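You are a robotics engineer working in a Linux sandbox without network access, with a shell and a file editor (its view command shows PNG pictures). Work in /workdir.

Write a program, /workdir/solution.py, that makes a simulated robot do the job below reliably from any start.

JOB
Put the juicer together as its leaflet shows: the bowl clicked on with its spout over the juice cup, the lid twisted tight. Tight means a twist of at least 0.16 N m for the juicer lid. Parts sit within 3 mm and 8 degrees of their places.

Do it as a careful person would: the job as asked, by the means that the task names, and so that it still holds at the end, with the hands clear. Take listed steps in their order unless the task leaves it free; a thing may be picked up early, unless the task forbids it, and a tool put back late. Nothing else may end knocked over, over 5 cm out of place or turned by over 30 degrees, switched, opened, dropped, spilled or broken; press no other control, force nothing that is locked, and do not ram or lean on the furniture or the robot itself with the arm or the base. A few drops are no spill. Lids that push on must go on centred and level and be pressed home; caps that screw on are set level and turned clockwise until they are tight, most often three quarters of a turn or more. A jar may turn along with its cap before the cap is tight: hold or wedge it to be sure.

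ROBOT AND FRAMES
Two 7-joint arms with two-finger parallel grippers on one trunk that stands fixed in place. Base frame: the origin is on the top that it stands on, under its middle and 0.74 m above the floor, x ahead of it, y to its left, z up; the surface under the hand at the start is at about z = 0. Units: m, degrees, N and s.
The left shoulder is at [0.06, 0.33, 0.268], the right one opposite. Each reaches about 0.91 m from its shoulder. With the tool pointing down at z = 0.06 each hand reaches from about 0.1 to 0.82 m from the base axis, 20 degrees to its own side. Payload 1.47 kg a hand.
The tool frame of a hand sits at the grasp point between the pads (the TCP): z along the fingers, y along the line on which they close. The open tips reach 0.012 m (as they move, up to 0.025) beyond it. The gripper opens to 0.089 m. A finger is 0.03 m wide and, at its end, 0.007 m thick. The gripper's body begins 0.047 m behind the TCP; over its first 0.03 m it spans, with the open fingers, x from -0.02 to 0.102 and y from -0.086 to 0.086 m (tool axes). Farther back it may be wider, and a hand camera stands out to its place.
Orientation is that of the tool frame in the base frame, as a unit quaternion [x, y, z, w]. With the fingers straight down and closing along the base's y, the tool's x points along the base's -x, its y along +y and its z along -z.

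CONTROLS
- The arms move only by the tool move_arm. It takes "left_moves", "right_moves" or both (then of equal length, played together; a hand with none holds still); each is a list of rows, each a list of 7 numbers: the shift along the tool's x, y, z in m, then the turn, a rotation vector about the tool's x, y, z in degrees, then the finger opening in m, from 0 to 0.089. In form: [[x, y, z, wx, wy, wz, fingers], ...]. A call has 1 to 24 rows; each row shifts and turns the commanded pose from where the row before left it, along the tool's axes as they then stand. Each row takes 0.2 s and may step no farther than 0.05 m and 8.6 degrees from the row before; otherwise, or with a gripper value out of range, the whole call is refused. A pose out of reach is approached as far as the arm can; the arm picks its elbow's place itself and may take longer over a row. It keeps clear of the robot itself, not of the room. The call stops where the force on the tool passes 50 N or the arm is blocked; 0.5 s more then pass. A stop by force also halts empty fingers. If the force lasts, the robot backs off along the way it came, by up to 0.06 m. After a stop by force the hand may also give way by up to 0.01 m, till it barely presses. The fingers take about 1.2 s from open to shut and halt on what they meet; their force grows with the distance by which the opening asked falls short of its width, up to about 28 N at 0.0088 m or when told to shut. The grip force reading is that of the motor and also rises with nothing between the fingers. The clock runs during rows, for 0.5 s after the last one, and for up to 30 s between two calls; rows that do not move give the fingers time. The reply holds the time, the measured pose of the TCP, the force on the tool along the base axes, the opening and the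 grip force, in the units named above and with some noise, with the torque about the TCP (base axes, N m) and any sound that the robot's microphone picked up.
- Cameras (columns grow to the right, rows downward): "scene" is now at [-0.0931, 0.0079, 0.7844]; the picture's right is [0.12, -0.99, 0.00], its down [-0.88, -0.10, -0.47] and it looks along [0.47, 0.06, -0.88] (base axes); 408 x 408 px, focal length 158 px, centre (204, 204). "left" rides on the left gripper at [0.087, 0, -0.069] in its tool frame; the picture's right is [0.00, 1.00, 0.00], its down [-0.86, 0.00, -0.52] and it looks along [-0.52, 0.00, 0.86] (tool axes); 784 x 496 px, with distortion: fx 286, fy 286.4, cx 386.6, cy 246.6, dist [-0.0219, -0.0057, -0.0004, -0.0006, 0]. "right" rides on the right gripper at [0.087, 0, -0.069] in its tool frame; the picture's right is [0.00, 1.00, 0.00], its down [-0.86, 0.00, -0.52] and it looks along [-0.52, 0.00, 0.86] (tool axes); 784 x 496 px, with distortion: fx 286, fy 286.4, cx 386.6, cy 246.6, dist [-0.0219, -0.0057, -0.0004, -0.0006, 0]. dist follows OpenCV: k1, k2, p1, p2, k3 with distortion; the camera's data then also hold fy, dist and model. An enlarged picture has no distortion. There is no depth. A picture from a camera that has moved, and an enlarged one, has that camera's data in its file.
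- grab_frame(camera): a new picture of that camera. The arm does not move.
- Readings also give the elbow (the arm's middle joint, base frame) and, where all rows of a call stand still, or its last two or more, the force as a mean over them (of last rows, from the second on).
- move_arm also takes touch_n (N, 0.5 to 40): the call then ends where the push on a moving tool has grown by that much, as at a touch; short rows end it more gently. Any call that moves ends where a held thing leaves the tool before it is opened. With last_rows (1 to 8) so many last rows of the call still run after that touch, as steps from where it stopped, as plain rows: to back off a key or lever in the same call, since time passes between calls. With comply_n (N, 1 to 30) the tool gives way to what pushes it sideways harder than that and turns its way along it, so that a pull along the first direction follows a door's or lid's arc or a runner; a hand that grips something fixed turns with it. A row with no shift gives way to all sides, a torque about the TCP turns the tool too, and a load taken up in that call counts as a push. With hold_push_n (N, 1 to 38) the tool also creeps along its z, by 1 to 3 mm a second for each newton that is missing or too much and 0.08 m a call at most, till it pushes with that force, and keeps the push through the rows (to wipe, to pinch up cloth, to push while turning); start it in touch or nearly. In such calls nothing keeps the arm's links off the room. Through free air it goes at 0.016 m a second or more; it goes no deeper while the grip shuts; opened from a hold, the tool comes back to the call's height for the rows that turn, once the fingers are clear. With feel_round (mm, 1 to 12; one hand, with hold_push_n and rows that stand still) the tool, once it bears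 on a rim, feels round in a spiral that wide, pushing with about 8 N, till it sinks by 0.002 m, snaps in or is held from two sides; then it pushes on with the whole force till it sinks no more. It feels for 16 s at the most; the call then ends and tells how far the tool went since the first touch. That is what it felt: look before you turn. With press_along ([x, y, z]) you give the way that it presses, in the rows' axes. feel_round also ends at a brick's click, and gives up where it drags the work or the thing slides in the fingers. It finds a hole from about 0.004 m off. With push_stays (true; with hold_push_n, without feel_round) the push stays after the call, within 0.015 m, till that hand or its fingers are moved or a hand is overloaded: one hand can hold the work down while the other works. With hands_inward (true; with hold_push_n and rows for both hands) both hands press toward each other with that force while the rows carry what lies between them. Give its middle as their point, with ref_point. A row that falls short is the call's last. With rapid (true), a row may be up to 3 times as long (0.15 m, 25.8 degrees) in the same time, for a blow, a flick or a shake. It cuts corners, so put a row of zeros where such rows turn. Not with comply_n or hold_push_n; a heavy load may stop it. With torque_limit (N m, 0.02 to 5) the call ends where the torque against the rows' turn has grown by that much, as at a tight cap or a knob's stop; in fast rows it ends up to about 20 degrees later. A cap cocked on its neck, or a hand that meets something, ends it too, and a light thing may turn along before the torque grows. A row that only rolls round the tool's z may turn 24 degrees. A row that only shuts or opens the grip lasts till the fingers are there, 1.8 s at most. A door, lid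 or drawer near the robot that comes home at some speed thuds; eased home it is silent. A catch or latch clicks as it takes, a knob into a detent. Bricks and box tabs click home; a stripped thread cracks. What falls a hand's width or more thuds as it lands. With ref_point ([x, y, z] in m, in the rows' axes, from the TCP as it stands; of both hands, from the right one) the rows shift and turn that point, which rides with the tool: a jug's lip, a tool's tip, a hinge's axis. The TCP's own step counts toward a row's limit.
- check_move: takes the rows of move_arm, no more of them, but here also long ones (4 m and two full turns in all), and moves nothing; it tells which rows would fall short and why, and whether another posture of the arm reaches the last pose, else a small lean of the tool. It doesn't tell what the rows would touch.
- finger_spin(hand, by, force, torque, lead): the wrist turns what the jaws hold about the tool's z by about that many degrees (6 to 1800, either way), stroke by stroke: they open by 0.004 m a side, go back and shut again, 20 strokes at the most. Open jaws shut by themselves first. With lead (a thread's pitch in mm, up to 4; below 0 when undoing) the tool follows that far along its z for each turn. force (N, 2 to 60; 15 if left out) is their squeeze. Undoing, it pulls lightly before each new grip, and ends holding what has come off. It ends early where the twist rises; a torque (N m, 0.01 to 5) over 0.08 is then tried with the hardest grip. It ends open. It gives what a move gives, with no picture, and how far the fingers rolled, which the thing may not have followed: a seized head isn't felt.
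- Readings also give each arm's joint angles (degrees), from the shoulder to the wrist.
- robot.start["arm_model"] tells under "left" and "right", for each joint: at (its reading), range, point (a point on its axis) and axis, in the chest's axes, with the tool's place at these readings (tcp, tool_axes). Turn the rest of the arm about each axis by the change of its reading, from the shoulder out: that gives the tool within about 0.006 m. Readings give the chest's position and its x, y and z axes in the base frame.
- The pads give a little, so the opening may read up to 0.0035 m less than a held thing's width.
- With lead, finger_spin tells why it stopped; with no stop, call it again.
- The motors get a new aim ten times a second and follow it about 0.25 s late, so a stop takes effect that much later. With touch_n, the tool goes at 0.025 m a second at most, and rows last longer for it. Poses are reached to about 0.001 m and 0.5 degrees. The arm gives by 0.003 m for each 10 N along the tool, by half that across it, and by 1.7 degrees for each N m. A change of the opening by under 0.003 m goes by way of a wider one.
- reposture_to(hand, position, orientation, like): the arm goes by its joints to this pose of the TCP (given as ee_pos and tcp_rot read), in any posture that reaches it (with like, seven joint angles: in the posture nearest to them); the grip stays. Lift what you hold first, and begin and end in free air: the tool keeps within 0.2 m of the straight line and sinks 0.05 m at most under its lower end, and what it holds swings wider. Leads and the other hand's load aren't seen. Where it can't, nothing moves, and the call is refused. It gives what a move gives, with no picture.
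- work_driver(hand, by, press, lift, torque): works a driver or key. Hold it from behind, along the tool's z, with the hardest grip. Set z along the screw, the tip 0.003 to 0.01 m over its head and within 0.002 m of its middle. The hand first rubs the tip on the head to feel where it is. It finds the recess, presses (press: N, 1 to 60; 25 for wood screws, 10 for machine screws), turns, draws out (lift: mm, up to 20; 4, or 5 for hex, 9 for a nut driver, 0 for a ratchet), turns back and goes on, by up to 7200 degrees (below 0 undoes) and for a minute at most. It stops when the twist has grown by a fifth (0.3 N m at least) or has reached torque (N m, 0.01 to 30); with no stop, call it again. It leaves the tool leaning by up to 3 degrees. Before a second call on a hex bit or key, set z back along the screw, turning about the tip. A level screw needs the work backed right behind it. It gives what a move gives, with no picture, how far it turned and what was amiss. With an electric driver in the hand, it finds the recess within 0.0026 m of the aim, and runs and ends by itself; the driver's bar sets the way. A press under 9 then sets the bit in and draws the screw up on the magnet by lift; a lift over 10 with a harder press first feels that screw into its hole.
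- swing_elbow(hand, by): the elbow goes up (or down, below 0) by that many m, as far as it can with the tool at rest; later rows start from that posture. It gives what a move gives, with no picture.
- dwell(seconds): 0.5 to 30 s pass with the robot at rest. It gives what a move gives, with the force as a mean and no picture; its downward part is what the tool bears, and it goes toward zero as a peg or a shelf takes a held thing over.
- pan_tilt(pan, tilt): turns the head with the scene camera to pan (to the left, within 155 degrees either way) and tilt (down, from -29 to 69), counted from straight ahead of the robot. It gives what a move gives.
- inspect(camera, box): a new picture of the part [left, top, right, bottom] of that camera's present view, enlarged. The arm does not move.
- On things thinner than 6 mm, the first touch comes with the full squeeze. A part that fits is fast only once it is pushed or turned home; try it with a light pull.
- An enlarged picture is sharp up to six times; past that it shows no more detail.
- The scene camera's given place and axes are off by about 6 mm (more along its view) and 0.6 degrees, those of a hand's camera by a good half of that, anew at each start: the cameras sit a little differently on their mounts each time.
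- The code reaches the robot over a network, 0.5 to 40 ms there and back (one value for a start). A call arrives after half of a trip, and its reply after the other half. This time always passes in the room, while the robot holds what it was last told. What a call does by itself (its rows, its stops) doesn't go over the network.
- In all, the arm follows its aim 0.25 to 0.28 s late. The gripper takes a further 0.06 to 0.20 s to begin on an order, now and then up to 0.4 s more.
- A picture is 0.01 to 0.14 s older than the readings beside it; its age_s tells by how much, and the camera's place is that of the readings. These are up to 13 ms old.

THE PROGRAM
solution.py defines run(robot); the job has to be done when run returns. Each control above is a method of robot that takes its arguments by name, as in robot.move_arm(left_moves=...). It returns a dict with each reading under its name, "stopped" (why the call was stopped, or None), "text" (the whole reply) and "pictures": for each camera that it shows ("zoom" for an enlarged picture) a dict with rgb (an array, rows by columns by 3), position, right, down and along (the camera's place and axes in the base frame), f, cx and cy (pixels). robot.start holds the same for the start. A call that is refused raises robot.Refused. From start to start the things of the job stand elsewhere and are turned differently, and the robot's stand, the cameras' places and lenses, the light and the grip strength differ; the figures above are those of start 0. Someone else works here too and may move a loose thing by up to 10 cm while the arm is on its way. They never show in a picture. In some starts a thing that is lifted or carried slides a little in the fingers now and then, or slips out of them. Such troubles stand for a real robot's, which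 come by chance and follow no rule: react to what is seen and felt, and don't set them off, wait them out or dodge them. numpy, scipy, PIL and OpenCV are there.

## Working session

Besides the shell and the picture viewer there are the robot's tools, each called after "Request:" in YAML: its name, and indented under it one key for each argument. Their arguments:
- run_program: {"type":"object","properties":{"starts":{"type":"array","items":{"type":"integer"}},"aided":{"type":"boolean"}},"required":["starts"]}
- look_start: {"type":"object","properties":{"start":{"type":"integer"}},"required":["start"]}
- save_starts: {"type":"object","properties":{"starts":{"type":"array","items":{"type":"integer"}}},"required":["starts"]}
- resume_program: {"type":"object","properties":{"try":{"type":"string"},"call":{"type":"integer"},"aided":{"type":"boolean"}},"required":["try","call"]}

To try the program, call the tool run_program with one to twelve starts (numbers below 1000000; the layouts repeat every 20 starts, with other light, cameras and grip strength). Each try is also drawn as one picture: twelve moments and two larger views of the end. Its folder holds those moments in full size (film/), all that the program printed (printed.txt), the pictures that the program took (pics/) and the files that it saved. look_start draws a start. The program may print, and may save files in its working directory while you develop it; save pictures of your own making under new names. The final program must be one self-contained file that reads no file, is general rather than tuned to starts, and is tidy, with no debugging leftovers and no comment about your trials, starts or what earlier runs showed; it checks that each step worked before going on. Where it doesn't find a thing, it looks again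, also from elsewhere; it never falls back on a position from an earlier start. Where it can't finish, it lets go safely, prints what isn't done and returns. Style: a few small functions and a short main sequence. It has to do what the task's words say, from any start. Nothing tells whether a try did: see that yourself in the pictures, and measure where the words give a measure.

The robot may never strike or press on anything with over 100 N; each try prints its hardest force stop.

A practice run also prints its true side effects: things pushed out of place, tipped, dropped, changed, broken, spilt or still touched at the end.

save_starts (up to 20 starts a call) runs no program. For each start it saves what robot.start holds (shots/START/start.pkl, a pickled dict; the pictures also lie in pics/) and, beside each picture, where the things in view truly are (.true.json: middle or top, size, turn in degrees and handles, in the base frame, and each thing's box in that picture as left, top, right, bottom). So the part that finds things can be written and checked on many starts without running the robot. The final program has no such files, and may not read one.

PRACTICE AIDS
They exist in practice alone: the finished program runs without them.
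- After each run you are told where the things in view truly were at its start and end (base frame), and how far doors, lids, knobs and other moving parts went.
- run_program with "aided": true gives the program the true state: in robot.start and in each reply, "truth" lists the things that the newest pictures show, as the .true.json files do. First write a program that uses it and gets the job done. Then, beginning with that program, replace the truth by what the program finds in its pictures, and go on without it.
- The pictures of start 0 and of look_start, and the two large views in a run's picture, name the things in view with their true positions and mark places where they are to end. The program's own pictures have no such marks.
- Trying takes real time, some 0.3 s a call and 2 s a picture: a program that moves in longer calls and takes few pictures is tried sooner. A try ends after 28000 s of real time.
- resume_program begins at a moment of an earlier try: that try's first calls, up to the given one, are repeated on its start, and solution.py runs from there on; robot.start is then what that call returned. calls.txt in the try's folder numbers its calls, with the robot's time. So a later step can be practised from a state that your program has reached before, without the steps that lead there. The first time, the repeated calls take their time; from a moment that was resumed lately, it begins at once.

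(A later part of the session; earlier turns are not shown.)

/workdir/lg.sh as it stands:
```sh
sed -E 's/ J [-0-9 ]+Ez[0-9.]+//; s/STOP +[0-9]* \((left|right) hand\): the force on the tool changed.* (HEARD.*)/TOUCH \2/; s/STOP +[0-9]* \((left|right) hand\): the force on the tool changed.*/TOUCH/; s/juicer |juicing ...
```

```bash
cd /workdir; W=190 bash lg.sh runs/021_start1 | head -230
```

```text
1 1s l  (368.7 279.4 400.5 y0 t0.1) F [0.5, 0.0, 0.9] Tz 0.0 w88.8  
2 2s r  (385.2 -77.4 400.3 y0 t0.0) F [-0.1, 0.3, -0.3] Tz 0.03 w88.8  
4 8s l survey>overview>park>travel (424.5 445.7 419.4 y166 t7.4) F [-1.0, 0.2, -0.5] Tz 0.0 w88.8  
5 9s l survey>overview>park>travel (429.4 460.2 420.4 y180 t8.0) F [0.5, 1.6, 0.0] Tz 0.01 w88.8  
6 10s l survey>overview>park>travel>lift_elbow (430.0 460.3 419.5 y180 t7.9) F [-0.6, 0.1, 0.3] Tz -0.01 w88.8  
7 16s r survey>overview>park>travel (426.8 -282.2 418.4 y-166 t7.5) F [-0.5, -0.4, -0.1] Tz 0.04 w88.8  
8 16s r survey>overview>park>travel (430.0 -299.6 421.8 y180 t7.9) F [0.5, 1.1, -0.5] Tz 0.01 w88.8  
  FIND leaflet None 0.54 (497.3 143.2 0.0 y0 t0.0) d 5
  FIND base None 0.73 (258.7 212.8 0.4 y-33 t0.0) d(-1.1 6.5 0.4) dy-1.7 !! Tt0
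  FIND lid None 0.62 (358.3 464.3 2.2 y-134 t0.0) d(-3.7 5.3 -1.8) !! Tt0
  FIND cage None 0.53 (363.4 595.5 1.5 y41 t0.0) d(-2.6 6.5 -2.5) !! Tt0
  FIND cup None 0.55 (240.6 607.7 0.8 y61 t0.0) d(-3.4 6.7 -3.2) !! Tt0
  FIND auger None 0.58 (176.8 6.3 3.2 y12 t0.0) d(-0.2 10.3 3.2) !! Tt0
  FIND bowl None 0.49 (439.0 -156.0 85.9 y90 t180.0) d(-3.2 9.1 81.9) dy179.0 !! Tt0
  FIND sieve None 0.54 (444.8 -299.8 3.9 y-174 t0.0) d(-0.2 5.2 -0.1) !! Tt0
  FIND pusher None 0.55 (162.7 500.2 -0.2 y44 t0.0) d(-5.3 6.2 -4.2) !! Tt0
12 37s l calibrate>travel (227.5 237.5 289.6 y49 t0.3) F [0.3, -0.2, 0.3] Tz 0.0 w88.8  
13 38s l calibrate>travel>lift_elbow (227.7 237.5 289.7 y50 t0.2) F [1.0, 0.5, 0.5] Tz -0.01 w88.8  
  SIGHT base (262.0 205.5 1.2 y-32 t0.0) d(2.2 -0.8 1.2) dy-0.8 Tt0 [0.3, 0.74, 0.63, 0.73]
15 41s l calibrate>travel (286.1 225.8 209.4 y114 t0.1) F [0.2, -0.2, 0.7] Tz -0.01 w88.8  
  SIGHT base (262.5 208.9 1.3 y-30 t0.0) d(2.7 2.6 1.3) dy0.8 !! Tt0 [0.43, 0.78, 0.79, 0.75]
17 44s l calibrate>travel (256.2 253.5 290.7 y-176 t0.4) F [0.3, -0.5, 0.0] Tz 0.04 w88.8  
18 45s l calibrate>travel>lift_elbow (256.1 254.1 291.0 y-176 t0.3) F [-0.3, -0.3, 0.6] Tz 0.01 w88.8  
  SIGHT base (258.1 211.7 1.2 y-31 t0.6) d(-1.7 5.4 1.2) dy0.0 !! Tt0 [0.57, 0.93, 0.93, 0.81]
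20 48s l calibrate>travel (286.7 203.1 210.1 y-110 t0.4) F [-0.1, -0.2, 0.4] Tz 0.04 w88.8  
21 50s l calibrate>travel>lift_elbow (286.7 203.3 209.2 y-111 t0.3) F [-0.9, -0.2, -0.4] Tz 0.01 w88.8  
  SIGHT base (255.8 207.9 1.6 y-42 t0.0) d(-4.0 1.7 1.6) dy-11.3 !! Tt0 [0.38, 0.95, 0.61, 0.94]
  CAL left [ 3.11 -0.47  0.77  0.14  0.09  0.12] d(-0.7 0.9 0.0) dy0.8 Tt0
23 53s l calibrate>make_way>park>travel (430.9 461.7 418.4 y180 t7.8) F [-0.2, -0.7, -0.2] Tz 0.02 w88.8  
24 57s r calibrate>travel (237.7 172.5 287.6 y150 t0.1) F [-1.2, -0.5, 0.5] Tz 0.0 w88.8  
  SIGHT base (262.6 211.8 -1.8 y-32 t1.8) d(2.8 5.5 -1.8) dy-1.4 !! Tt0 [0.47, 0.71, 0.64, 0.55]
26 60s r calibrate>travel (242.4 231.7 209.7 y-145 t0.2) F [0.2, -0.8, 0.1] Tz 0.0 w88.8  
27 61s r calibrate>travel>lift_elbow (242.9 231.4 209.7 y-145 t0.2) F [-0.3, -0.3, 0.5] Tz 0.01 w88.8  
  SIGHT base (256.8 205.3 1.8 y-50 t1.9) d(-3.0 -0.9 1.8) dy-18.8 !! Tt0 [0.49, 0.66, 0.6, 0.48]
29 64s r calibrate>travel (220.9 197.0 289.2 y-75 t0.4) F [-0.5, 0.5, -0.2] Tz 0.01 w88.8  
  SIGHT base (254.1 207.9 4.1 y-32 t1.9) d(-5.7 1.7 4.1) dy-0.9 !! Tt0 [0.6, 0.68, 0.66, 0.48]
31 67s r calibrate>travel (264.4 236.8 210.2 y-10 t0.4) F [0.5, -1.0, -0.5] Tz 0.0 w88.8  
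32 69s r calibrate>travel>lift_elbow (265.5 236.3 209.4 y-10 t0.3) F [0.5, 0.3, -0.1] Tz 0.03 w88.8  
  SIGHT base (258.0 204.8 6.8 y-32 t0.0) d(-1.8 -1.5 6.8) dy-1.1 !! Tt0 [0.5, 0.67, 0.8, 0.74]
  CAL right [ 0.37 -6.94  3.72 -0.85  0.82 -0.6 ] d(-0.5 1.9 0.0) dy0.4 Tt0
PLAN cup left 1 (240.6 607.7 0.8 y61 t0.0) lean 40
46 75s r pick>make_way>park>travel (424.9 -281.5 419.9 y-173 t7.9) F [-1.0, 0.8, 0.1] Tz 0.0 w88.8  
47 76s r pick>make_way>park>travel (430.2 -300.4 420.5 y-180 t7.9) F [0.0, 0.2, 0.0] Tz 0.0 w88.8  
48 81s l pick>travel (210.9 590.8 152.1 y-19 t35.0) F [0.4, -0.1, 0.7] Tz -0.01 w77.9  
49 83s l pick>travel (184.7 606.0 157.2 y1 t40.2) F [-1.2, 0.1, 0.7] Tz -0.03 w77.9  
  MOVED cup [0.244, 0.601, 0.037] [0.195, 0.581, 0.037] 0
50 84s l pick>travel (185.3 606.8 101.5 y1 t40.2) F [0.2, 0.2, -0.9] Tz 0.0 w77.9  
  SIGHT cup (203.7 585.1 4.0 y61 t0.0) d(8.7 4.1 0.0) !! Tt0 [0.32, 0.52, 0.88, 0.89, 0.89]
52 85s l pick (148.7 583.9 104.7 y2 t39.8) F [-0.5, -0.2, 0.7] Tz 0.01 w77.9  
53 86s l pick (172.0 584.2 78.3 y1 t40.0) F [1.1, 0.8, -0.1] Tz -0.02 w77.9  
54 88s l pick (191.9 584.6 53.5 y1 t40.0) F [0.7, -1.2, 0.0] Tz 0.01 w77.9 TOUCH
PRINT the fingers met something at the cup; trying again
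55 89s l let_go (153.3 583.5 98.1 y1 t39.9) F [-0.3, 0.2, 0.3] Tz 0.06 w77.9  
56 90s l survey>overview>park>travel (153.3 583.2 154.9 y1 t39.8) F [1.4, 0.0, 0.8] Tz -0.06 w77.9  
57 95s l survey>overview>park>travel (397.9 475.6 382.5 y-160 t2.2) F [0.6, 0.2, 0.5] Tz 0.02 w77.9  
58 96s l survey>overview>park>travel (430.5 460.4 420.5 y-180 t8.0) F [0.7, -0.5, 0.9] Tz 0.0 w77.9  
  FIND bowl 0 0.46 (436.1 -162.2 85.0 y-14 t180.0) d(-6.1 2.9 81.0) dy75.0 !! Tt0
  FIND bowl 0.17 0.48 (437.3 -162.9 2.3 y-87 t0.0) d(-4.9 2.2 -1.7) dy2.5 !! Tt0
PLAN cup left 0 (193.8 582.1 3.2 y56 t0.0) lean 0
63 103s l pick>travel (192.4 582.2 145.1 y116 t0.5) F [-0.2, -0.5, 0.2] Tz -0.02 w77.9  
64 104s l pick>travel>lift_elbow (192.8 581.9 145.2 y117 t0.3) F [-0.2, 0.7, -0.6] Tz -0.03 w77.9  
65 105s l pick>travel (193.1 582.4 139.7 y116 t0.3) F [-0.2, -1.0, 0.2] Tz 0.01 w77.9  
  SIGHT cup (194.3 581.0 4.3 y56 t0.0) d(-0.7 -0.0 0.3) Tt0 [0.95, 0.95, 0.94, 0.94, 0.91]
67 106s l pick (193.2 581.2 140.7 y116 t0.3) F [1.0, -0.1, -0.1] Tz 0.02 w77.9  
68 107s l pick (192.8 580.9 106.2 y116 t0.3) F [-0.1, -0.3, -0.5] Tz 0.0 w77.9  
69 109s l pick (194.3 580.5 70.3 y116 t0.3) F [0.2, -0.7, 0.8] Tz -0.01 w77.9  
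70 111s l pick>fingers (194.3 580.4 70.3 y116 t0.3) F [1.1, 0.0, -0.1] Tz 0.0 w53.2  
71 112s l  (194.4 579.7 90.0 y116 t0.3) F [0.0, -1.1, -0.2] Tz -0.02 w53.2  
72 117s l lower>travel (205.8 164.9 198.3 y75 t0.1) F [0.3, -0.4, -0.5] Tz -0.02 w53.2  
73 118s l lower>travel (208.8 121.9 196.1 y79 t0.4) F [0.2, 0.4, -0.4] Tz -0.03 w53.2  
74 119s l lower>travel>lift_elbow (209.2 121.8 197.0 y79 t0.3) F [0.6, -0.1, -0.3] Tz 0.01 w53.2  
75 120s l lower>travel (207.6 120.4 108.9 y79 t0.3) F [0.4, -0.2, -0.1] Tz -0.03 w53.2  
  LOAD cup (207.5 121.3 42.4 y19 t0.3) d(-0.5 1.2 -0.6) Tt0 [0.89, 0.92, 0.89] slid 0.6
  JUICER True d(0.3 1.7 0.0) dy-0.1 Tt0 [0.57, 0.57]
77 122s l lower (209.4 122.5 86.8 y79 t0.1) F [0.7, -0.4, 0.0] Tz 0.0 w53.2  
  LOAD cup (209.4 123.0 20.8 y19 t0.2) d(-0.6 1.1 -0.2) Tt0 [0.9, 0.9, 0.9] slid 0.5
  JUICER True d(0.6 1.8 0.0) dy-0.0 Tt0 [0.77, 0.71]
79 124s l lower (209.8 122.0 83.6 y79 t0.1) F [0.2, 0.1, -0.9] Tz 0.02 w53.2  
80 125s l lower (209.1 122.2 77.2 y79 t0.3) F [-1.1, -1.3, -0.8] Tz -0.03 w53.2  
81 126s l lower (209.0 121.8 75.3 y79 t0.2) F [-0.6, -0.3, -0.1] Tz 0.0 w53.2 TOUCH
82 127s l let_go>fingers (208.9 123.0 75.3 y79 t0.3) F [-0.7, 0.5, -0.4] Tz 0.02 w59.3  
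83 128s l let_go>fingers (208.9 123.0 75.3 y79 t0.3) F [0.5, -0.2, 0.6] Tz 0.02 w69.0  
84 130s l let_go (208.1 122.2 136.4 y79 t0.2) F [0.3, 0.8, 0.5] Tz -0.03 w69.0  
  ON cup ('(-0.3 -0.2 0.4 y0 t0.0)', 'd(-0.5 0.4 0.4) Tt0', True) [0.94, 0.94, 0.94]
PRINT the cup is in place
PLAN bowl left 0 (437.3 -162.9 2.3 y-87 t0.0) lean 0
87 132s l pick>travel (207.8 121.9 155.2 y79 t0.2) F [0.4, -0.5, -0.8] Tz -0.01 w30.5  
88 134s l pick>travel (386.0 -166.8 157.3 y93 t0.1) F [-0.2, 0.0, 0.4] Tz -0.01 w30.5  
  SIGHT bowl (441.8 -164.6 2.6 y-88 t0.0) d(-0.4 0.5 -1.4) dy0.7 Tt0 [0.31, 0.8, 0.82, 0.83]
90 135s l pick (389.4 -166.9 157.7 y91 t0.3) F [0.4, 1.0, -0.1] Tz 0.01 w30.5  
91 136s l pick (391.3 -168.7 123.3 y92 t0.3) F [-0.3, -1.4, 0.4] Tz 0.0 w30.5  
92 138s l pick (391.2 -166.1 86.3 y92 t0.2) F [-0.9, -0.6, -0.3] Tz 0.02 w30.5  
93 139s l pick>fingers (391.3 -166.1 86.4 y92 t0.1) F [0.4, 0.3, 0.6] Tz 0.03 w4.8  
94 140s l  (390.9 -165.9 105.5 y92 t0.1) F [-0.3, -0.1, -0.3] Tz -0.06 w4.8  
95 142s l lower>travel (389.6 -165.2 191.6 y92 t0.2) F [0.0, 0.2, -1.7] Tz 0.01 w4.8  
96 147s l lower>travel (235.7 164.8 243.6 y149 t0.2) F [0.4, -0.2, -1.6] Tz 0.0 w4.8  
  LOAD bowl (259.5 208.2 159.7 y-32 t0.6) d(-1.7 1.5 -0.3) dy-0.9 Tt1 [0.53, 0.72, 0.62] slid 2.0
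  JUICER True d(-0.6 1.2 0.0) dy-0.2 Tt0 [0.41, 0.4]
98 149s l lower (234.8 163.8 222.0 y150 t0.7) F [0.3, 0.5, -1.9] Tz 0.0 w4.8  
  LOAD bowl (259.7 207.5 139.1 y-31 t0.3) d(-0.5 1.8 0.1) dy-0.4 Tt0 [0.68, 0.67, 0.63] slid 0.6
  JUICER True d(-0.5 1.1 0.0) dy-0.2 Tt0 [0.4, 0.4]
100 151s l lower (234.9 163.9 219.2 y150 t0.7) F [-0.2, 0.1, -1.1] Tz -0.01 w4.8  
101 153s l lower (235.2 163.5 208.2 y150 t0.7) F [-0.6, 0.0, -1.1] Tz 0.01 w4.8  
102 155s l lower (234.7 163.6 185.5 y150 t0.3) F [0.5, 1.6, -1.1] Tz 0.02 w4.8  
103 157s l press (235.1 163.2 183.2 y150 t0.4) F [-1.0, 0.3, 2.7] Tz 0.08 w4.8  
104 158s l click>press (234.8 163.9 182.6 y150 t0.4) F [-4.6, 3.9, 6.7] Tz 0.04 w4.8  HEARD snap
105 160s l let_go>fingers (234.8 163.9 182.5 y150 t0.4) F [0.2, 0.6, -0.3] Tz 0.01 w10.7  
106 161s l let_go>fingers (234.8 163.9 182.5 y150 t0.4) F [-1.1, 0.0, 0.2] Tz 0.0 w22.2  
107 162s l let_go (234.8 164.4 238.9 y150 t0.5) F [0.2, -0.6, 0.3] Tz 0.01 w22.2  
  ON bowl ('(-0.1 -0.1 -0.4 y0 t0.2)', 'd(-0.5 1.7 -0.4) dy-0.9 Tt0', True) [0.74, 0.71, 0.72]
PRINT the bowl is in place
PLAN cage left 0 (363.4 595.5 1.5 y41 t0.0) lean 0
110 166s l pick>travel (371.1 550.1 158.1 y-170 t0.3) F [0.2, 0.5, 0.2] Tz -0.02 w30.9  
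  SIGHT cage (366.2 589.1 4.0 y41 t0.0) d(0.2 0.1 0.0) Tt0 [0.37, 0.89, 0.88, 0.87, 0.45]
112 167s l pick (375.2 543.6 160.2 y-170 t0.3) F [0.6, -0.3, 0.4] Tz 0.02 w30.9  
113 168s l pick (374.0 543.9 125.0 y-169 t0.1) F [-0.5, 0.9, -0.1] Tz -0.03 w30.9  
114 170s l pick (374.4 543.5 91.0 y-169 t0.1) F [0.8, -0.1, -0.3] Tz 0.0 w30.9  
115 171s l pick>fingers (374.1 543.3 90.6 y-169 t0.0) F [-1.1, -0.4, -0.2] Tz 0.01 w6.0  
116 172s l  (372.8 543.4 110.3 y-169 t0.0) F [0.3, -0.7, 0.2] Tz -0.01 w6.0  
117 178s l lower>travel (257.6 249.2 298.4 y129 t0.1) F [-0.1, 0.1, -0.6] Tz 0.01 w6.0  
118 179s l lower>travel (215.4 192.2 301.5 y109 t0.2) F [0.2, -0.5, -0.6] Tz 0.0 w6.0  
  LOAD cage (257.8 207.4 214.7 y-41 t0.3) d(-0.3 0.2 -0.3) Tt0 [0.79, 0.82, 0.82] slid 1.3
  JUICER True d(-0.9 0.9 0.0) dy-0.5 Tt0 [0.67, 0.68]
120 181s l lower (218.1 193.8 280.6 y109 t0.3) F [-0.1, -0.6, -0.9] Tz 0.04 w6.0  
  LOAD cage (260.2 208.1 193.8 y-41 t0.3) d(-1.0 0.2 -0.2) Tt0 [0.82, 0.83, 0.82] slid 0.5
  JUICER True d(-1.2 1.8 0.0) dy-0.6 Tt0 [0.63, 0.63]
122 183s l lower (217.7 194.7 277.3 y108 t0.4) F [1.0, -0.5, -0.2] Tz 0.02 w6.0  
123 185s l lower (216.7 194.3 265.8 y108 t0.4) F [0.2, 1.0, -0.9] Tz 0.03 w6.0  
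124 190s l lower (217.5 193.5 210.2 y108 t0.4) F [-0.2, 0.6, -0.1] Tz 0.01 w6.0 TOUCH
125 191s l let_go>fingers (217.5 193.5 210.1 y109 t0.4) F [0.7, 0.6, -0.7] Tz -0.02 w12.2  
126 192s l let_go>fingers (217.5 193.5 210.0 y109 t0.3) F [0.2, 0.9, -1.1] Tz -0.02 w22.1  
127 194s l let_go (215.6 193.1 269.0 y108 t0.4) F [-0.3, -0.2, 0.5] Tz 0.0 w22.1  
  JUICER True d(-0.5 0.9 0.0) dy-0.6 Tt0 [0.77, 0.77]
  ON cage ('(0.2 0.2 0.8 y-0 t0.1)', 'd(-0.5 0.3 0.8) Tt0', True) [0.77, 0.77, 0.83, 0.83, 0.55]
PRINT the cage is in place
PLAN sieve right 0 (444.8 -299.8 3.9 y-174 t0.0) lean 10
135 198s l pick>make_way>park>travel (431.8 460.8 422.0 y180 t7.8) F [0.7, 0.2, -0.1] Tz -0.01 w22.1  
136 201s r pick>travel (487.5 -297.6 162.8 y-104 t10.2) F [0.2, 0.9, 0.8] Tz -0.03 w30.5  
  SIGHT sieve (444.5 -302.7 4.4 y-174 t0.6) d(-0.3 2.7 0.4) Tt0 [0.51, 0.93, 0.93, 0.8]
138 203s r pick (488.0 -300.4 162.8 y-104 t10.5) F [0.4, 0.7, -0.8] Tz 0.02 w30.5  
139 203s r pick (484.2 -307.8 129.9 y-104 t10.7) F [-0.9, -1.1, 1.0] Tz 0.01 w30.5  
140 205s r pick (485.7 -313.6 94.7 y-104 t10.8) F [0.6, 0.4, 0.0] Tz -0.02 w30.5  
141 207s r pick>fingers (485.7 -314.0 94.4 y-104 t10.5) F [-0.4, -0.2, 0.0] Tz -0.01 w6.3  
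142 208s r  (486.1 -314.3 115.3 y-104 t10.5) F [-1.1, 0.2, -0.3] Tz -0.02 w6.3  
143 213s r lower>travel (293.4 78.0 301.7 y-130 t10.3) F [-0.8, -0.3, 0.0] Tz 0.01 w6.3  
144 214s r lower>travel (286.2 173.3 304.8 y-141 t10.1) F [0.9, 0.6, -0.1] Tz 0.04 w6.3  
  LOAD sieve (259.4 206.3 214.5 y149 t0.5) d(0.5 2.9 0.5) !! Tt1 [0.78, 0.75, 0.77] slid 1.2
  JUICER True d(-0.0 2.9 0.0) dy-0.9 Tt0 [0.41, 0.57]
146 217s r lower (286.1 177.0 285.3 y-143 t10.3) F [0.0, -0.8, 0.3] Tz 0.03 w6.3  
  LOAD sieve (260.1 209.2 194.5 y148 t0.2) d(1.1 2.4 0.5) Tt0 [0.78, 0.76, 0.77] slid 0.5
  JUICER True d(0.4 2.5 0.0) dy-1.4 Tt0 [0.6, 0.59]
148 219s r lower (285.9 176.5 280.6 y-143 t10.1) F [-0.3, 0.4, -1.1] Tz -0.01 w6.3  
149 221s r lower (286.2 176.2 268.9 y-143 t10.1) F [-0.2, 0.2, -0.2] Tz 0.0 w6.3  
150 226s r lower (286.8 176.4 212.1 y-143 t10.1) F [-0.6, 0.0, 1.5] Tz -0.05 w6.3 TOUCH
151 227s r let_go>fingers (286.7 176.5 212.5 y-143 t10.1) F [-0.6, 1.0, 1.4] Tz 0.01 w11.7  
152 228s r let_go>fingers (286.6 176.7 211.4 y-143 t10.1) F [0.2, -0.9, -0.2] Tz -0.01 w21.6  
153 230s r let_go (293.7 182.3 270.5 y-143 t10.1) F [-0.9, 0.0, -0.6] Tz -0.01 w21.6  
  JUICER True d(0.6 2.7 0.0) dy-1.4 Tt0 [0.74, 0.74]
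  ON sieve ('(9.8 -6.2 4.4 y0 t8.5)', 'd(-2.4 4.0 -2.0) !! Tt13', False) [0.74, 0.74, 0.59, 0.61, 0.62]
155 234s r check>nudge>travel (260.0 208.7 235.0 y-72 t0.2) F [-0.7, -0.6, -0.5] Tz 0.0 w0.0  
156 235s r check>nudge>travel (259.2 208.3 227.4 y-72 t0.2) F [0.2, -0.6, 0.5] Tz 0.0 w0.0  
157 238s r check>nudge (260.7 208.7 166.4 y-72 t0.3) F [-0.7, -1.0, -1.1] Tz -0.01 w0.0  
158 240s r check>nudge (255.5 225.3 167.5 y-73 t0.1) F [-0.1, 0.4, 0.4] Tz -0.04 w0.0  
159 241s r check>nudge (260.4 208.2 165.7 y-73 t0.3) F [0.3, -0.2, -0.1] Tz -0.04 w0.0  
160 242s r check>nudge (258.6 209.1 227.4 y-73 t0.3) F [0.7, 0.4, -0.1] Tz -0.02 w31.0  
  JUICER True d(-1.6 3.2 0.0) dy-1.4 !! Tt0 [0.67, 0.77]
  ON sieve ('(-2.6 4.0 1.4 y0 t2.6)', 'd(-1.8 4.7 1.3) !! Tt0', False) [0.67, 0.77, 0.62, 0.79, 0.6]
162 245s r check>nudge>travel (258.7 209.0 235.3 y-73 t0.3) F [0.1, 0.4, 0.7] Tz 0.0 w0.0  
163 246s r check>nudge>travel (258.2 209.1 236.5 y-56 t0.3) F [-0.1, 0.3, -0.5] Tz -0.01 w0.0  
164 246s r check>nudge>travel (258.1 209.7 228.9 y-56 t0.3) F [0.2, 0.7, -0.6] Tz 0.0 w0.0  
165 250s r check>nudge (259.0 211.5 166.3 y-55 t0.1) F [-0.3, 0.1, -0.5] Tz 0.01 w0.0  
166 251s r check>nudge (268.8 195.5 165.9 y-55 t0.1) F [0.4, 0.1, 0.4] Tz -0.06 w0.0  
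167 252s r check>nudge (258.4 210.7 165.8 y-55 t0.1) F [-0.7, -0.2, 0.3] Tz 0.02 w0.0  
168 253s r check>nudge (258.2 207.5 229.7 y-55 t0.4) F [-0.2, 0.5, -0.2] Tz 0.01 w30.8  
  JUICER True d(-1.8 3.0 0.0) dy-1.6 !! Tt0 [0.79, 0.81]
  ON sieve ('(-0.2 2.0 0.4 y-0 t0.9)', 'd(-2.5 3.5 0.4) !! Tt0', True) [0.79, 0.81, 0.73, 0.78, 0.76]
PRINT the sieve is in place
PLAN auger right 0 (185.2 3.0 5.0 y-137 t0.0) lean 0
174 256s r pick>travel (258.7 206.5 235.1 y-55 t0.4) F [0.0, 0.7, 0.1] Tz -0.03 w43.1  
175 259s r pick>travel (186.5 2.2 166.2 y-137 t0.3) F [-0.2, -0.2, -0.9] Tz -0.01 w43.1  
  SIGHT auger (176.2 -2.2 -0.5 y-137 t0.0) d(-0.8 1.8 -0.5) Tt0 [0.48, 0.79, 0.81, 0.76]
177 261s r pick (177.5 -2.2 161.4 y-137 t0.3) F [0.6, 0.7, 0.3] Tz -0.03 w43.1  
178 262s r pick (176.5 -1.3 126.5 y-137 t0.1) F [0.3, -0.1, -0.2] Tz 0.01 w43.1  
179 264s r pick (175.6 -2.0 91.0 y-137 t0.1) F [1.2, -0.4, 0.0] Tz 0.0 w43.1  
180 265s r pick>fingers (175.3 -1.2 92.4 y-137 t0.3) F [0.3, 0.0, 0.4] Tz -0.02 w17.5  
181 266s r  (174.1 -1.8 112.1 y-137 t0.1) F [0.2, 0.0, -1.1] Tz 0.01 w17.5  
182 267s r lower>travel (173.1 -1.5 120.0 y-137 t0.1) F [-0.6, -0.4, -2.2] Tz 0.0 w17.5  
183 270s r lower>travel (257.3 209.9 306.7 y-112 t0.6) F [-0.4, 0.1, -1.7] Tz 0.02 w17.5  
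  LOAD auger (256.4 210.2 215.3 y-112 t1.6) d(-0.1 3.1 1.3) !! Tt1 [0.71, 0.7, 0.77] slid 1.3
  JUICER True d(-0.1 2.1 0.0) dy-1.7 Tt0 [0.57, 0.72]
185 272s r lower (259.8 205.9 283.2 y-112 t0.8) F [0.0, 0.0, -1.0] Tz 0.03 w17.5  
  LOAD auger (260.4 208.3 191.9 y-112 t0.2) d(0.4 2.5 0.9) Tt1 [0.78, 0.66, 0.72] slid 0.3
  JUICER True d(-0.4 2.4 0.0) dy-1.5 Tt0 [0.78, 0.75]
187 276s r lower (260.1 206.5 227.1 y-112 t0.8) F [0.4, 0.2, -1.2] Tz 0.01 w17.5  
188 278s r lower (259.1 206.1 214.3 y-112 t0.8) F [0.0, -0.9, -1.1] Tz 0.0 w17.5  
189 280s r lower (259.6 206.5 196.6 y-112 t1.4) F [0.3, 0.9, -2.5] Tz -0.03 w17.5 TOUCH
190 282s r let_go>fingers (259.7 205.3 196.6 y-112 t1.1) F [-1.0, 0.0, -1.0] Tz -0.01 w23.2  
191 283s r let_go>fingers (259.7 205.3 196.5 y-112 t1.1) F [-0.1, -0.3, -1.7] Tz -0.03 w33.3  
192 284s r let_go (258.4 204.0 256.8 y-112 t1.1) F [1.4, 0.5, -1.1] Tz 0.03 w33.3  
  JUICER True d(0.1 3.1 0.0) dy-1.2 !! Tt0 [0.7, 0.78]
  ON auger ('(0.8 -3.1 0.1 y0 t2.0)', 'd(-0.6 0.5 0.1) Tt0', True) [0.7, 0.78, 0.84, 0.64, 0.84]
PRINT the auger is in place
PLAN lid right 1 (358.3 464.3 2.2 y-134 t0.0) lean 40
205 287s r pick>travel (334.4 413.1 154.4 y-114 t39.6) F [-0.4, 0.1, -0.4] Tz -0.01 w71.2  
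206 289s r pick>travel (335.3 412.5 122.8 y-114 t40.0) F [-0.6, 0.4, 0.1] Tz -0.03 w71.2  
  SIGHT lid (361.6 459.5 4.7 y-134 t1.0) d(-0.3 1.1 0.7) Tt0 [0.47, 0.92, 0.91, 0.74]
208 290s r pick (338.8 410.8 124.8 y-114 t39.2) F [0.1, 0.3, 0.3] Tz -0.01 w71.2  
209 291s r pick (348.4 430.1 99.3 y-114 t39.2) F [1.4, 0.4, 0.6] Tz -0.02 w71.2  
  MOVED base [0.241, 0.175, 0.066] [0.243, 0.178, 0.069] 2
210 293s r pick (362.9 452.8 82.3 y-115 t40.2) F [-0.2, -0.1, -0.6] Tz 0.01 w71.2  
211 295s r pick>fingers (362.4 453.4 83.1 y-114 t40.4) F [-0.2, 0.2, -0.3] Tz 0.0 w45.3  
212 296s r  (357.6 451.3 88.4 y-114 t39.1) F [-0.5, -1.0, -0.3] Tz 0.02 w45.3  
213 297s r put_down>travel (356.8 451.1 94.8 y-114 t39.1) F [-0.1, -0.3, 0.1] Tz 0.0 w45.3  
214 302s r put_down>travel (358.0 60.9 189.2 y-145 t39.7) F [-0.1, -0.3, -0.6] Tz 0.0 w45.3  
215 304s r put_down>travel (235.2 -5.0 94.8 y-140 t40.1) F [0.7, -0.1, -0.7] Tz 0.05 w45.3  
  LOAD lid (239.4 -0.9 18.8 y-160 t0.4) d(0.6 1.3 2.8) !! Tt0 [0.58, 0.62, 0.68] slid 12.2
217 306s r put_down (238.5 -2.3 95.4 y-140 t40.7) F [0.1, -0.2, -1.1] Tz -0.02 w45.3  
218 308s r put_down (238.0 -1.4 78.6 y-140 t40.7) F [-1.1, 0.0, -0.6] Tz 0.01 w45.3 TOUCH
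219 309s r put_down>let_go>fingers (238.1 -1.4 78.6 y-140 t40.7) F [0.1, 0.0, -0.5] Tz 0.01 w51.6  
220 310s r put_down>let_go>fingers (238.0 -1.4 78.5 y-140 t40.7) F [0.0, 0.6, -0.9] Tz 0.03 w61.5  
221 311s r put_down>let_go (208.4 -27.8 124.8 y-140 t40.8) F [-0.4, 0.1, 0.2] Tz -0.01 w61.5  
222 312s r survey>overview>park>travel (208.7 -28.5 155.6 y-140 t40.6) F [-0.9, -0.1, -0.4] Tz 0.03 w61.5  
223 315s r survey>overview>park>travel (428.7 -298.8 421.7 y180 t7.7) F [0.7, 0.3, -0.3] Tz 0.0 w61.5  
224 316s r survey>overview>park>travel>lift_elbow (429.5 -298.8 421.0 y180 t7.8) F [-0.1, 0.2, 1.1] Tz 0.0 w61.5  
PLAN lid left 0 (242.9 3.3 2.7 y-160 t0.3) lean 0
229 321s l pick>travel (241.0 0.9 148.6 y120 t0.7) F [0.9, -0.8, -0.1] Tz 0.02 w71.2  
230 322s l pick>travel (242.9 3.4 135.8 y120 t0.4) F [0.4, 0.4, -0.3] Tz 0.01 w71.2  
  SIGHT lid (241.5 2.6 0.6 y-160 t0.0) d(-0.5 0.6 0.6) Tt0 [0.91, 0.91, 0.89, 0.9]
232 323s l pick (242.0 3.5 133.6 y120 t0.3) F [0.2, -0.8, 0.0] Tz 0.01 w71.2  
233 324s l pick (239.5 3.2 98.2 y120 t0.2) F [-0.4, 0.6, -0.4] Tz 0.01 w71.2  
```

```bash
cd /workdir; W=170 bash lg.sh runs/021_start1 | sed -n 231,330p
```

```text
234 326s l pick (241.2 3.8 62.6 y120 t0.2) F [-0.5, 0.1, -0.6] Tz -0.01 w71.2  
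235 328s l pick>fingers (241.2 3.2 62.9 y120 t0.2) F [-0.5, -0.7, 1.4] Tz 0.02 w45.3  
236 329s l  (241.0 3.3 83.2 y120 t0.2) F [0.0, 0.3, 0.0] Tz 0.0 w45.3  
237 329s l lower>travel (241.9 3.2 89.9 y120 t0.2) F [0.4, 0.4, -1.2] Tz -0.02 w45.3  
238 335s l lower>travel (261.4 166.1 273.5 y-116 t0.1) F [-0.4, -0.2, -0.8] Tz 0.01 w45.3  
239 336s l lower>travel (260.7 209.8 277.0 y-82 t0.2) F [-0.4, 1.1, -1.2] Tz 0.03 w45.3  
240 337s l lower>travel>lift_elbow (260.4 209.9 277.1 y-82 t0.1) F [0.3, 0.4, -1.8] Tz 0.0 w45.3  
  LOAD lid (260.3 210.4 213.9 y-2 t0.2) d(0.4 -0.7 -0.1) Tt0 [0.82, 0.83, 0.85] slid 1.0
  JUICER True d(2.0 3.2 0.0) dy-2.2 !! Tt0 [0.52, 0.55]
242 339s l lower (262.0 210.0 256.7 y-82 t0.1) F [0.5, -0.1, -0.6] Tz 0.01 w45.3  
  LOAD lid (261.9 210.6 193.4 y-2 t0.1) d(-0.0 -0.4 -0.6) Tt0 [0.84, 0.85, 0.85] slid 0.1
  JUICER True d(0.6 5.0 0.0) dy-2.2 !! Tt0 [0.64, 0.65]
244 340s l lower (260.6 211.8 253.9 y-82 t0.2) F [0.0, 0.2, -0.7] Tz 0.0 w45.3  
245 342s l lower (261.0 212.2 247.7 y-82 t0.1) F [-0.2, -0.3, -1.0] Tz -0.01 w45.3 TOUCH
246 343s l lower (260.7 212.5 252.7 y-82 t0.4) F [-0.4, -0.9, -0.9] Tz -0.02 w45.3  
247 345s l lower (261.2 212.3 247.9 y-82 t0.3) F [0.0, -0.6, 0.0] Tz 0.0 w45.3 TOUCH
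248 346s l lower (260.5 212.7 252.8 y-82 t0.4) F [-0.7, 0.0, -0.8] Tz -0.03 w45.3  
249 347s l lower (260.2 212.1 246.7 y-82 t0.3) F [0.2, 0.0, -1.4] Tz -0.01 w45.3 TOUCH
250 348s l lower (259.7 212.2 252.7 y-82 t0.3) F [0.0, 0.8, -0.4] Tz -0.01 w45.3  
251 350s l lower (260.3 212.6 246.0 y-82 t0.1) F [-1.1, -0.5, -0.1] Tz -0.02 w45.3 TOUCH
252 351s l lower (262.9 213.1 252.9 y-82 t0.3) F [0.1, 0.6, -1.4] Tz -0.02 w45.3  
253 352s l lower>travel (263.3 213.5 273.9 y-82 t0.3) F [-0.1, -0.1, -0.5] Tz 0.01 w45.3  
254 352s l lower>travel (261.3 212.2 278.2 y-82 t0.3) F [0.2, -1.1, -1.1] Tz -0.01 w45.3  
255 353s l lower>travel>lift_elbow (261.3 212.3 278.0 y-82 t0.3) F [0.1, 0.6, -0.9] Tz 0.05 w45.3  
  LOAD lid (262.2 210.3 215.1 y-2 t3.4) d(0.7 -0.5 -0.0) Tt3 [0.51, 0.83, 0.83] slid 2.8
  JUICER True d(2.1 3.5 0.0) dy-2.2 !! Tt0 [0.38, 0.57]
257 355s l lower (261.5 208.8 256.1 y-82 t3.5) F [-1.0, -0.4, -1.0] Tz 0.0 w45.3  
  LOAD lid (261.6 210.4 193.2 y-2 t0.2) d(0.5 -0.6 0.2) Tt0 [0.85, 0.89, 0.89] slid 0.2
  JUICER True d(0.4 4.9 0.0) dy-2.2 !! Tt0 [0.56, 0.61]
259 357s l lower (261.5 211.0 252.9 y-82 t3.4) F [-0.2, 0.7, -0.6] Tz -0.02 w45.3  
260 358s l lower (260.7 210.4 247.8 y-82 t3.4) F [-0.2, 0.8, 0.8] Tz 0.0 w45.3 TOUCH
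261 359s l lower (260.8 211.8 251.9 y-82 t3.4) F [-0.2, -1.0, -0.5] Tz -0.01 w45.3  
262 361s l lower (261.0 210.0 247.4 y-82 t3.4) F [-0.3, 0.0, 0.5] Tz 0.01 w45.3 TOUCH
263 362s l lower (260.5 211.0 252.3 y-82 t4.0) F [0.0, -0.3, -0.9] Tz 0.02 w45.3  
264 363s l lower (261.0 210.8 248.1 y-82 t3.7) F [-0.3, 0.2, -0.7] Tz -0.01 w45.3 TOUCH
265 364s l lower (261.8 211.4 251.9 y-82 t3.3) F [0.1, -0.4, -0.5] Tz -0.01 w45.3  
266 365s l lower (261.9 211.3 247.8 y-82 t3.3) F [-0.4, -0.1, 0.5] Tz 0.0 w45.3 TOUCH
267 366s l lower (260.7 211.2 252.1 y-82 t3.3) F [-0.1, 0.1, -1.3] Tz 0.0 w45.3  
268 367s l lower>travel (261.6 211.8 273.8 y-82 t3.3) F [0.0, -0.5, -0.5] Tz -0.02 w45.3  
269 368s l lower>travel (260.5 210.6 278.2 y-82 t3.6) F [0.2, 0.4, -0.8] Tz -0.02 w45.3  
  LOAD lid (260.3 212.1 215.2 y-2 t0.2) d(0.4 -0.8 -0.8) Tt0 [0.8, 0.82, 0.83] slid 0.2
  JUICER True d(-0.9 12.5 0.0) dy-2.2 !! Tt0 [0.4, 0.44]
271 370s l lower (258.8 218.3 255.7 y-82 t3.9) F [0.2, 0.2, 0.0] Tz 0.0 w45.3  
  LOAD lid (258.6 220.2 192.8 y-2 t0.3) d(-0.3 -0.8 -0.2) Tt0 [0.84, 0.84, 0.85] slid 0.2
  JUICER True d(-1.6 13.5 0.0) dy-2.2 !! Tt0 [0.42, 0.3]
273 371s l lower (258.5 219.5 253.0 y-82 t3.7) F [0.3, -0.4, -0.7] Tz 0.0 w45.3  
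274 373s l lower (258.3 220.0 247.9 y-82 t3.8) F [1.0, 0.1, 1.0] Tz 0.0 w45.3 TOUCH
275 374s l lower (259.6 218.9 251.2 y-82 t3.8) F [-0.1, -1.2, -1.4] Tz -0.03 w45.3  
276 375s l lower (258.6 218.1 247.9 y-82 t3.7) F [0.1, 0.3, -0.1] Tz -0.02 w45.3 TOUCH
277 376s l lower (258.4 219.2 251.7 y-82 t3.7) F [0.0, -0.7, -1.3] Tz -0.02 w45.3  
278 378s l lower (259.5 219.2 247.7 y-82 t3.7) F [-0.6, 0.4, 0.5] Tz -0.04 w45.3 TOUCH
279 378s l lower (259.3 219.5 251.8 y-82 t3.7) F [0.3, -0.2, -2.2] Tz -0.02 w45.3  
280 380s l lower (259.5 218.6 247.8 y-82 t3.7) F [-2.1, 1.2, 0.9] Tz 0.0 w45.3 TOUCH
281 381s l lower (259.4 219.8 251.8 y-82 t3.7) F [-0.3, 0.7, 0.1] Tz 0.01 w45.3  
282 382s l lower>travel (258.8 220.0 273.7 y-82 t3.7) F [-0.3, 0.1, -2.1] Tz -0.01 w45.3  
283 382s l lower>travel (258.9 219.9 277.9 y-82 t3.7) F [0.2, 0.6, -1.4] Tz 0.02 w45.3  
  LOAD lid (259.1 221.7 215.2 y-2 t0.2) d(0.0 -0.3 0.2) Tt0 [0.86, 0.85, 0.88] slid 0.2
  JUICER True d(-1.5 16.4 0.0) dy-2.2 !! Tt0 [0.38, 0.4]
285 384s l lower (259.6 222.5 255.6 y-82 t3.7) F [-0.1, 0.3, -0.4] Tz 0.02 w45.3  
  LOAD lid (259.8 224.1 192.5 y-2 t0.2) d(0.7 -0.9 -0.5) Tt0 [0.92, 0.92, 0.93] slid 0.5
  JUICER True d(-0.1 19.3 0.0) dy-2.2 !! Tt0 [0.29, 0.4]
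287 386s l lower (260.1 225.4 252.9 y-82 t3.7) F [0.1, 0.4, -1.0] Tz -0.02 w45.3  
288 387s l lower (260.4 224.3 247.8 y-82 t3.7) F [0.1, -0.6, 0.0] Tz 0.03 w45.3 TOUCH
289 388s l lower (260.0 225.8 252.1 y-82 t4.2) F [0.4, -0.3, -0.4] Tz -0.01 w45.3  
290 390s l lower (259.9 226.0 248.0 y-82 t4.2) F [-0.3, -0.4, 0.6] Tz -0.01 w45.3 TOUCH
291 390s l lower (260.3 225.3 252.1 y-83 t3.7) F [0.1, -0.3, -0.5] Tz -0.02 w45.3  
292 392s l lower (261.0 225.2 247.5 y-83 t3.7) F [-0.6, 0.5, -0.6] Tz -0.02 w45.3 TOUCH
293 393s l lower (260.3 225.6 252.6 y-82 t4.2) F [-0.5, -0.3, -1.0] Tz 0.0 w45.3  
294 394s l lower (259.8 225.4 248.1 y-82 t4.2) F [-0.7, 0.7, -0.5] Tz -0.01 w45.3 TOUCH
295 395s l lower (260.5 225.3 252.3 y-83 t3.4) F [0.4, -0.1, -1.2] Tz -0.02 w45.3  
PRINT the lid does not go in; setting it down
296 396s l put_down>travel (261.0 225.1 275.0 y-82 t3.5) F [1.1, -0.3, -1.4] Tz 0.0 w45.3  
297 402s l put_down>travel (303.5 97.3 115.2 y161 t3.5) F [-0.7, -0.7, 0.2] Tz 0.04 w45.3 STOP  24 (left hand): the force on the tool passed its limit at 50 N (the readin
PRINT the left hand did not get through; trying again
298 403s l let_go>fingers (304.4 96.7 115.3 y161 t3.4) F [-0.3, -1.2, 0.4] Tz 0.04 w51.6  
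299 404s l let_go>fingers (304.3 96.5 115.4 y161 t3.4) F [-0.1, -1.3, 0.4] Tz -0.01 w61.6  
300 405s l let_go (300.5 98.2 175.2 y161 t3.6) F [0.0, -0.4, -0.2] Tz -0.01 w61.6  
301 408s l survey>overview>park>travel (430.3 462.7 419.4 y180 t8.0) F [-0.5, -0.8, 0.7] Tz -0.02 w61.6  
302 409s l survey>overview>park>travel>lift_elbow (430.0 462.5 418.9 y180 t8.2) F [0.2, -0.1, 0.1] Tz -0.02 w61.6  
  FIND lid 0 0.03 (234.3 19.1 -0.9 y-112 t0.0) d(-71.7 -76.9 -0.9) !! Tt0
  FIND lid 0.17 0.60 (304.4 98.8 1.3 y42 t0.0) d(-1.6 2.8 1.3) !! Tt0
PLAN lid left 0 (304.4 98.8 1.3 y42 t0.0) lean 10
307 415s l pick>travel (310.7 84.7 149.6 y112 t10.3) F [-0.3, -0.5, -0.5] Tz 0.03 w70.7  
308 416s l pick>travel (310.4 83.4 129.5 y112 t9.9) F [0.3, -0.5, -0.4] Tz -0.01 w70.7  
  SIGHT lid (305.8 95.7 0.6 y42 t0.0) d(-0.2 -0.3 0.6) Tt0 [0.51, 0.85, 0.85, 0.86]
310 417s l pick (312.1 80.9 129.8 y112 t9.8) F [-0.5, 0.0, -0.1] Tz 0.04 w70.7  
311 418s l pick (309.8 87.0 95.2 y112 t10.0) F [0.6, -0.6, 0.4] Tz -0.02 w70.7  
312 420s l pick (307.8 91.3 60.6 y112 t9.8) F [-0.1, -0.4, -0.2] Tz -0.03 w70.7  
313 422s l pick>fingers (307.3 91.3 60.4 y112 t9.8) F [1.2, 0.8, 0.2] Tz 0.02 w45.5  
314 422s l  (306.6 91.5 80.3 y112 t9.8) F [-0.3, 0.1, -0.4] Tz 0.01 w45.5  
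315 424s l lower>travel (306.1 89.9 192.8 y112 t9.9) F [0.1, 0.3, -1.1] Tz 0.03 w45.5  
316 429s l lower>travel (263.7 203.3 271.3 y-103 t9.9) F [0.2, 0.1, 0.2] Tz 0.0 w45.5  
317 430s l lower>travel (260.8 212.6 274.8 y-89 t9.9) F [0.1, 0.1, -0.6] Tz -0.02 w45.5  
  LOAD lid (260.8 207.6 214.0 y-159 t0.7) d(-0.2 -0.9 -1.0) Tt0 [0.82, 0.84, 0.75] slid 1.5
  JUICER True d(-0.5 0.2 0.0) dy0.9 Tt0 [0.51, 0.81]
319 432s l lower (259.6 212.4 253.8 y-89 t10.4) F [0.0, 0.7, -0.3] Tz -0.02 w45.5  
  LOAD lid (259.8 206.9 192.8 y-159 t0.1) d(-0.3 -1.2 -1.2) Tt1 [0.83, 0.85, 0.81] slid 0.2
  JUICER True d(-0.3 0.0 0.0) dy0.9 Tt0 [0.86, 0.6]
321 434s l lower (260.0 212.5 251.2 y-89 t10.4) F [-1.1, -0.6, -0.6] Tz -0.01 w45.5  
322 436s l lower (259.5 211.4 240.3 y-89 t10.4) F [0.2, -0.1, -1.2] Tz 0.02 w45.5  
```

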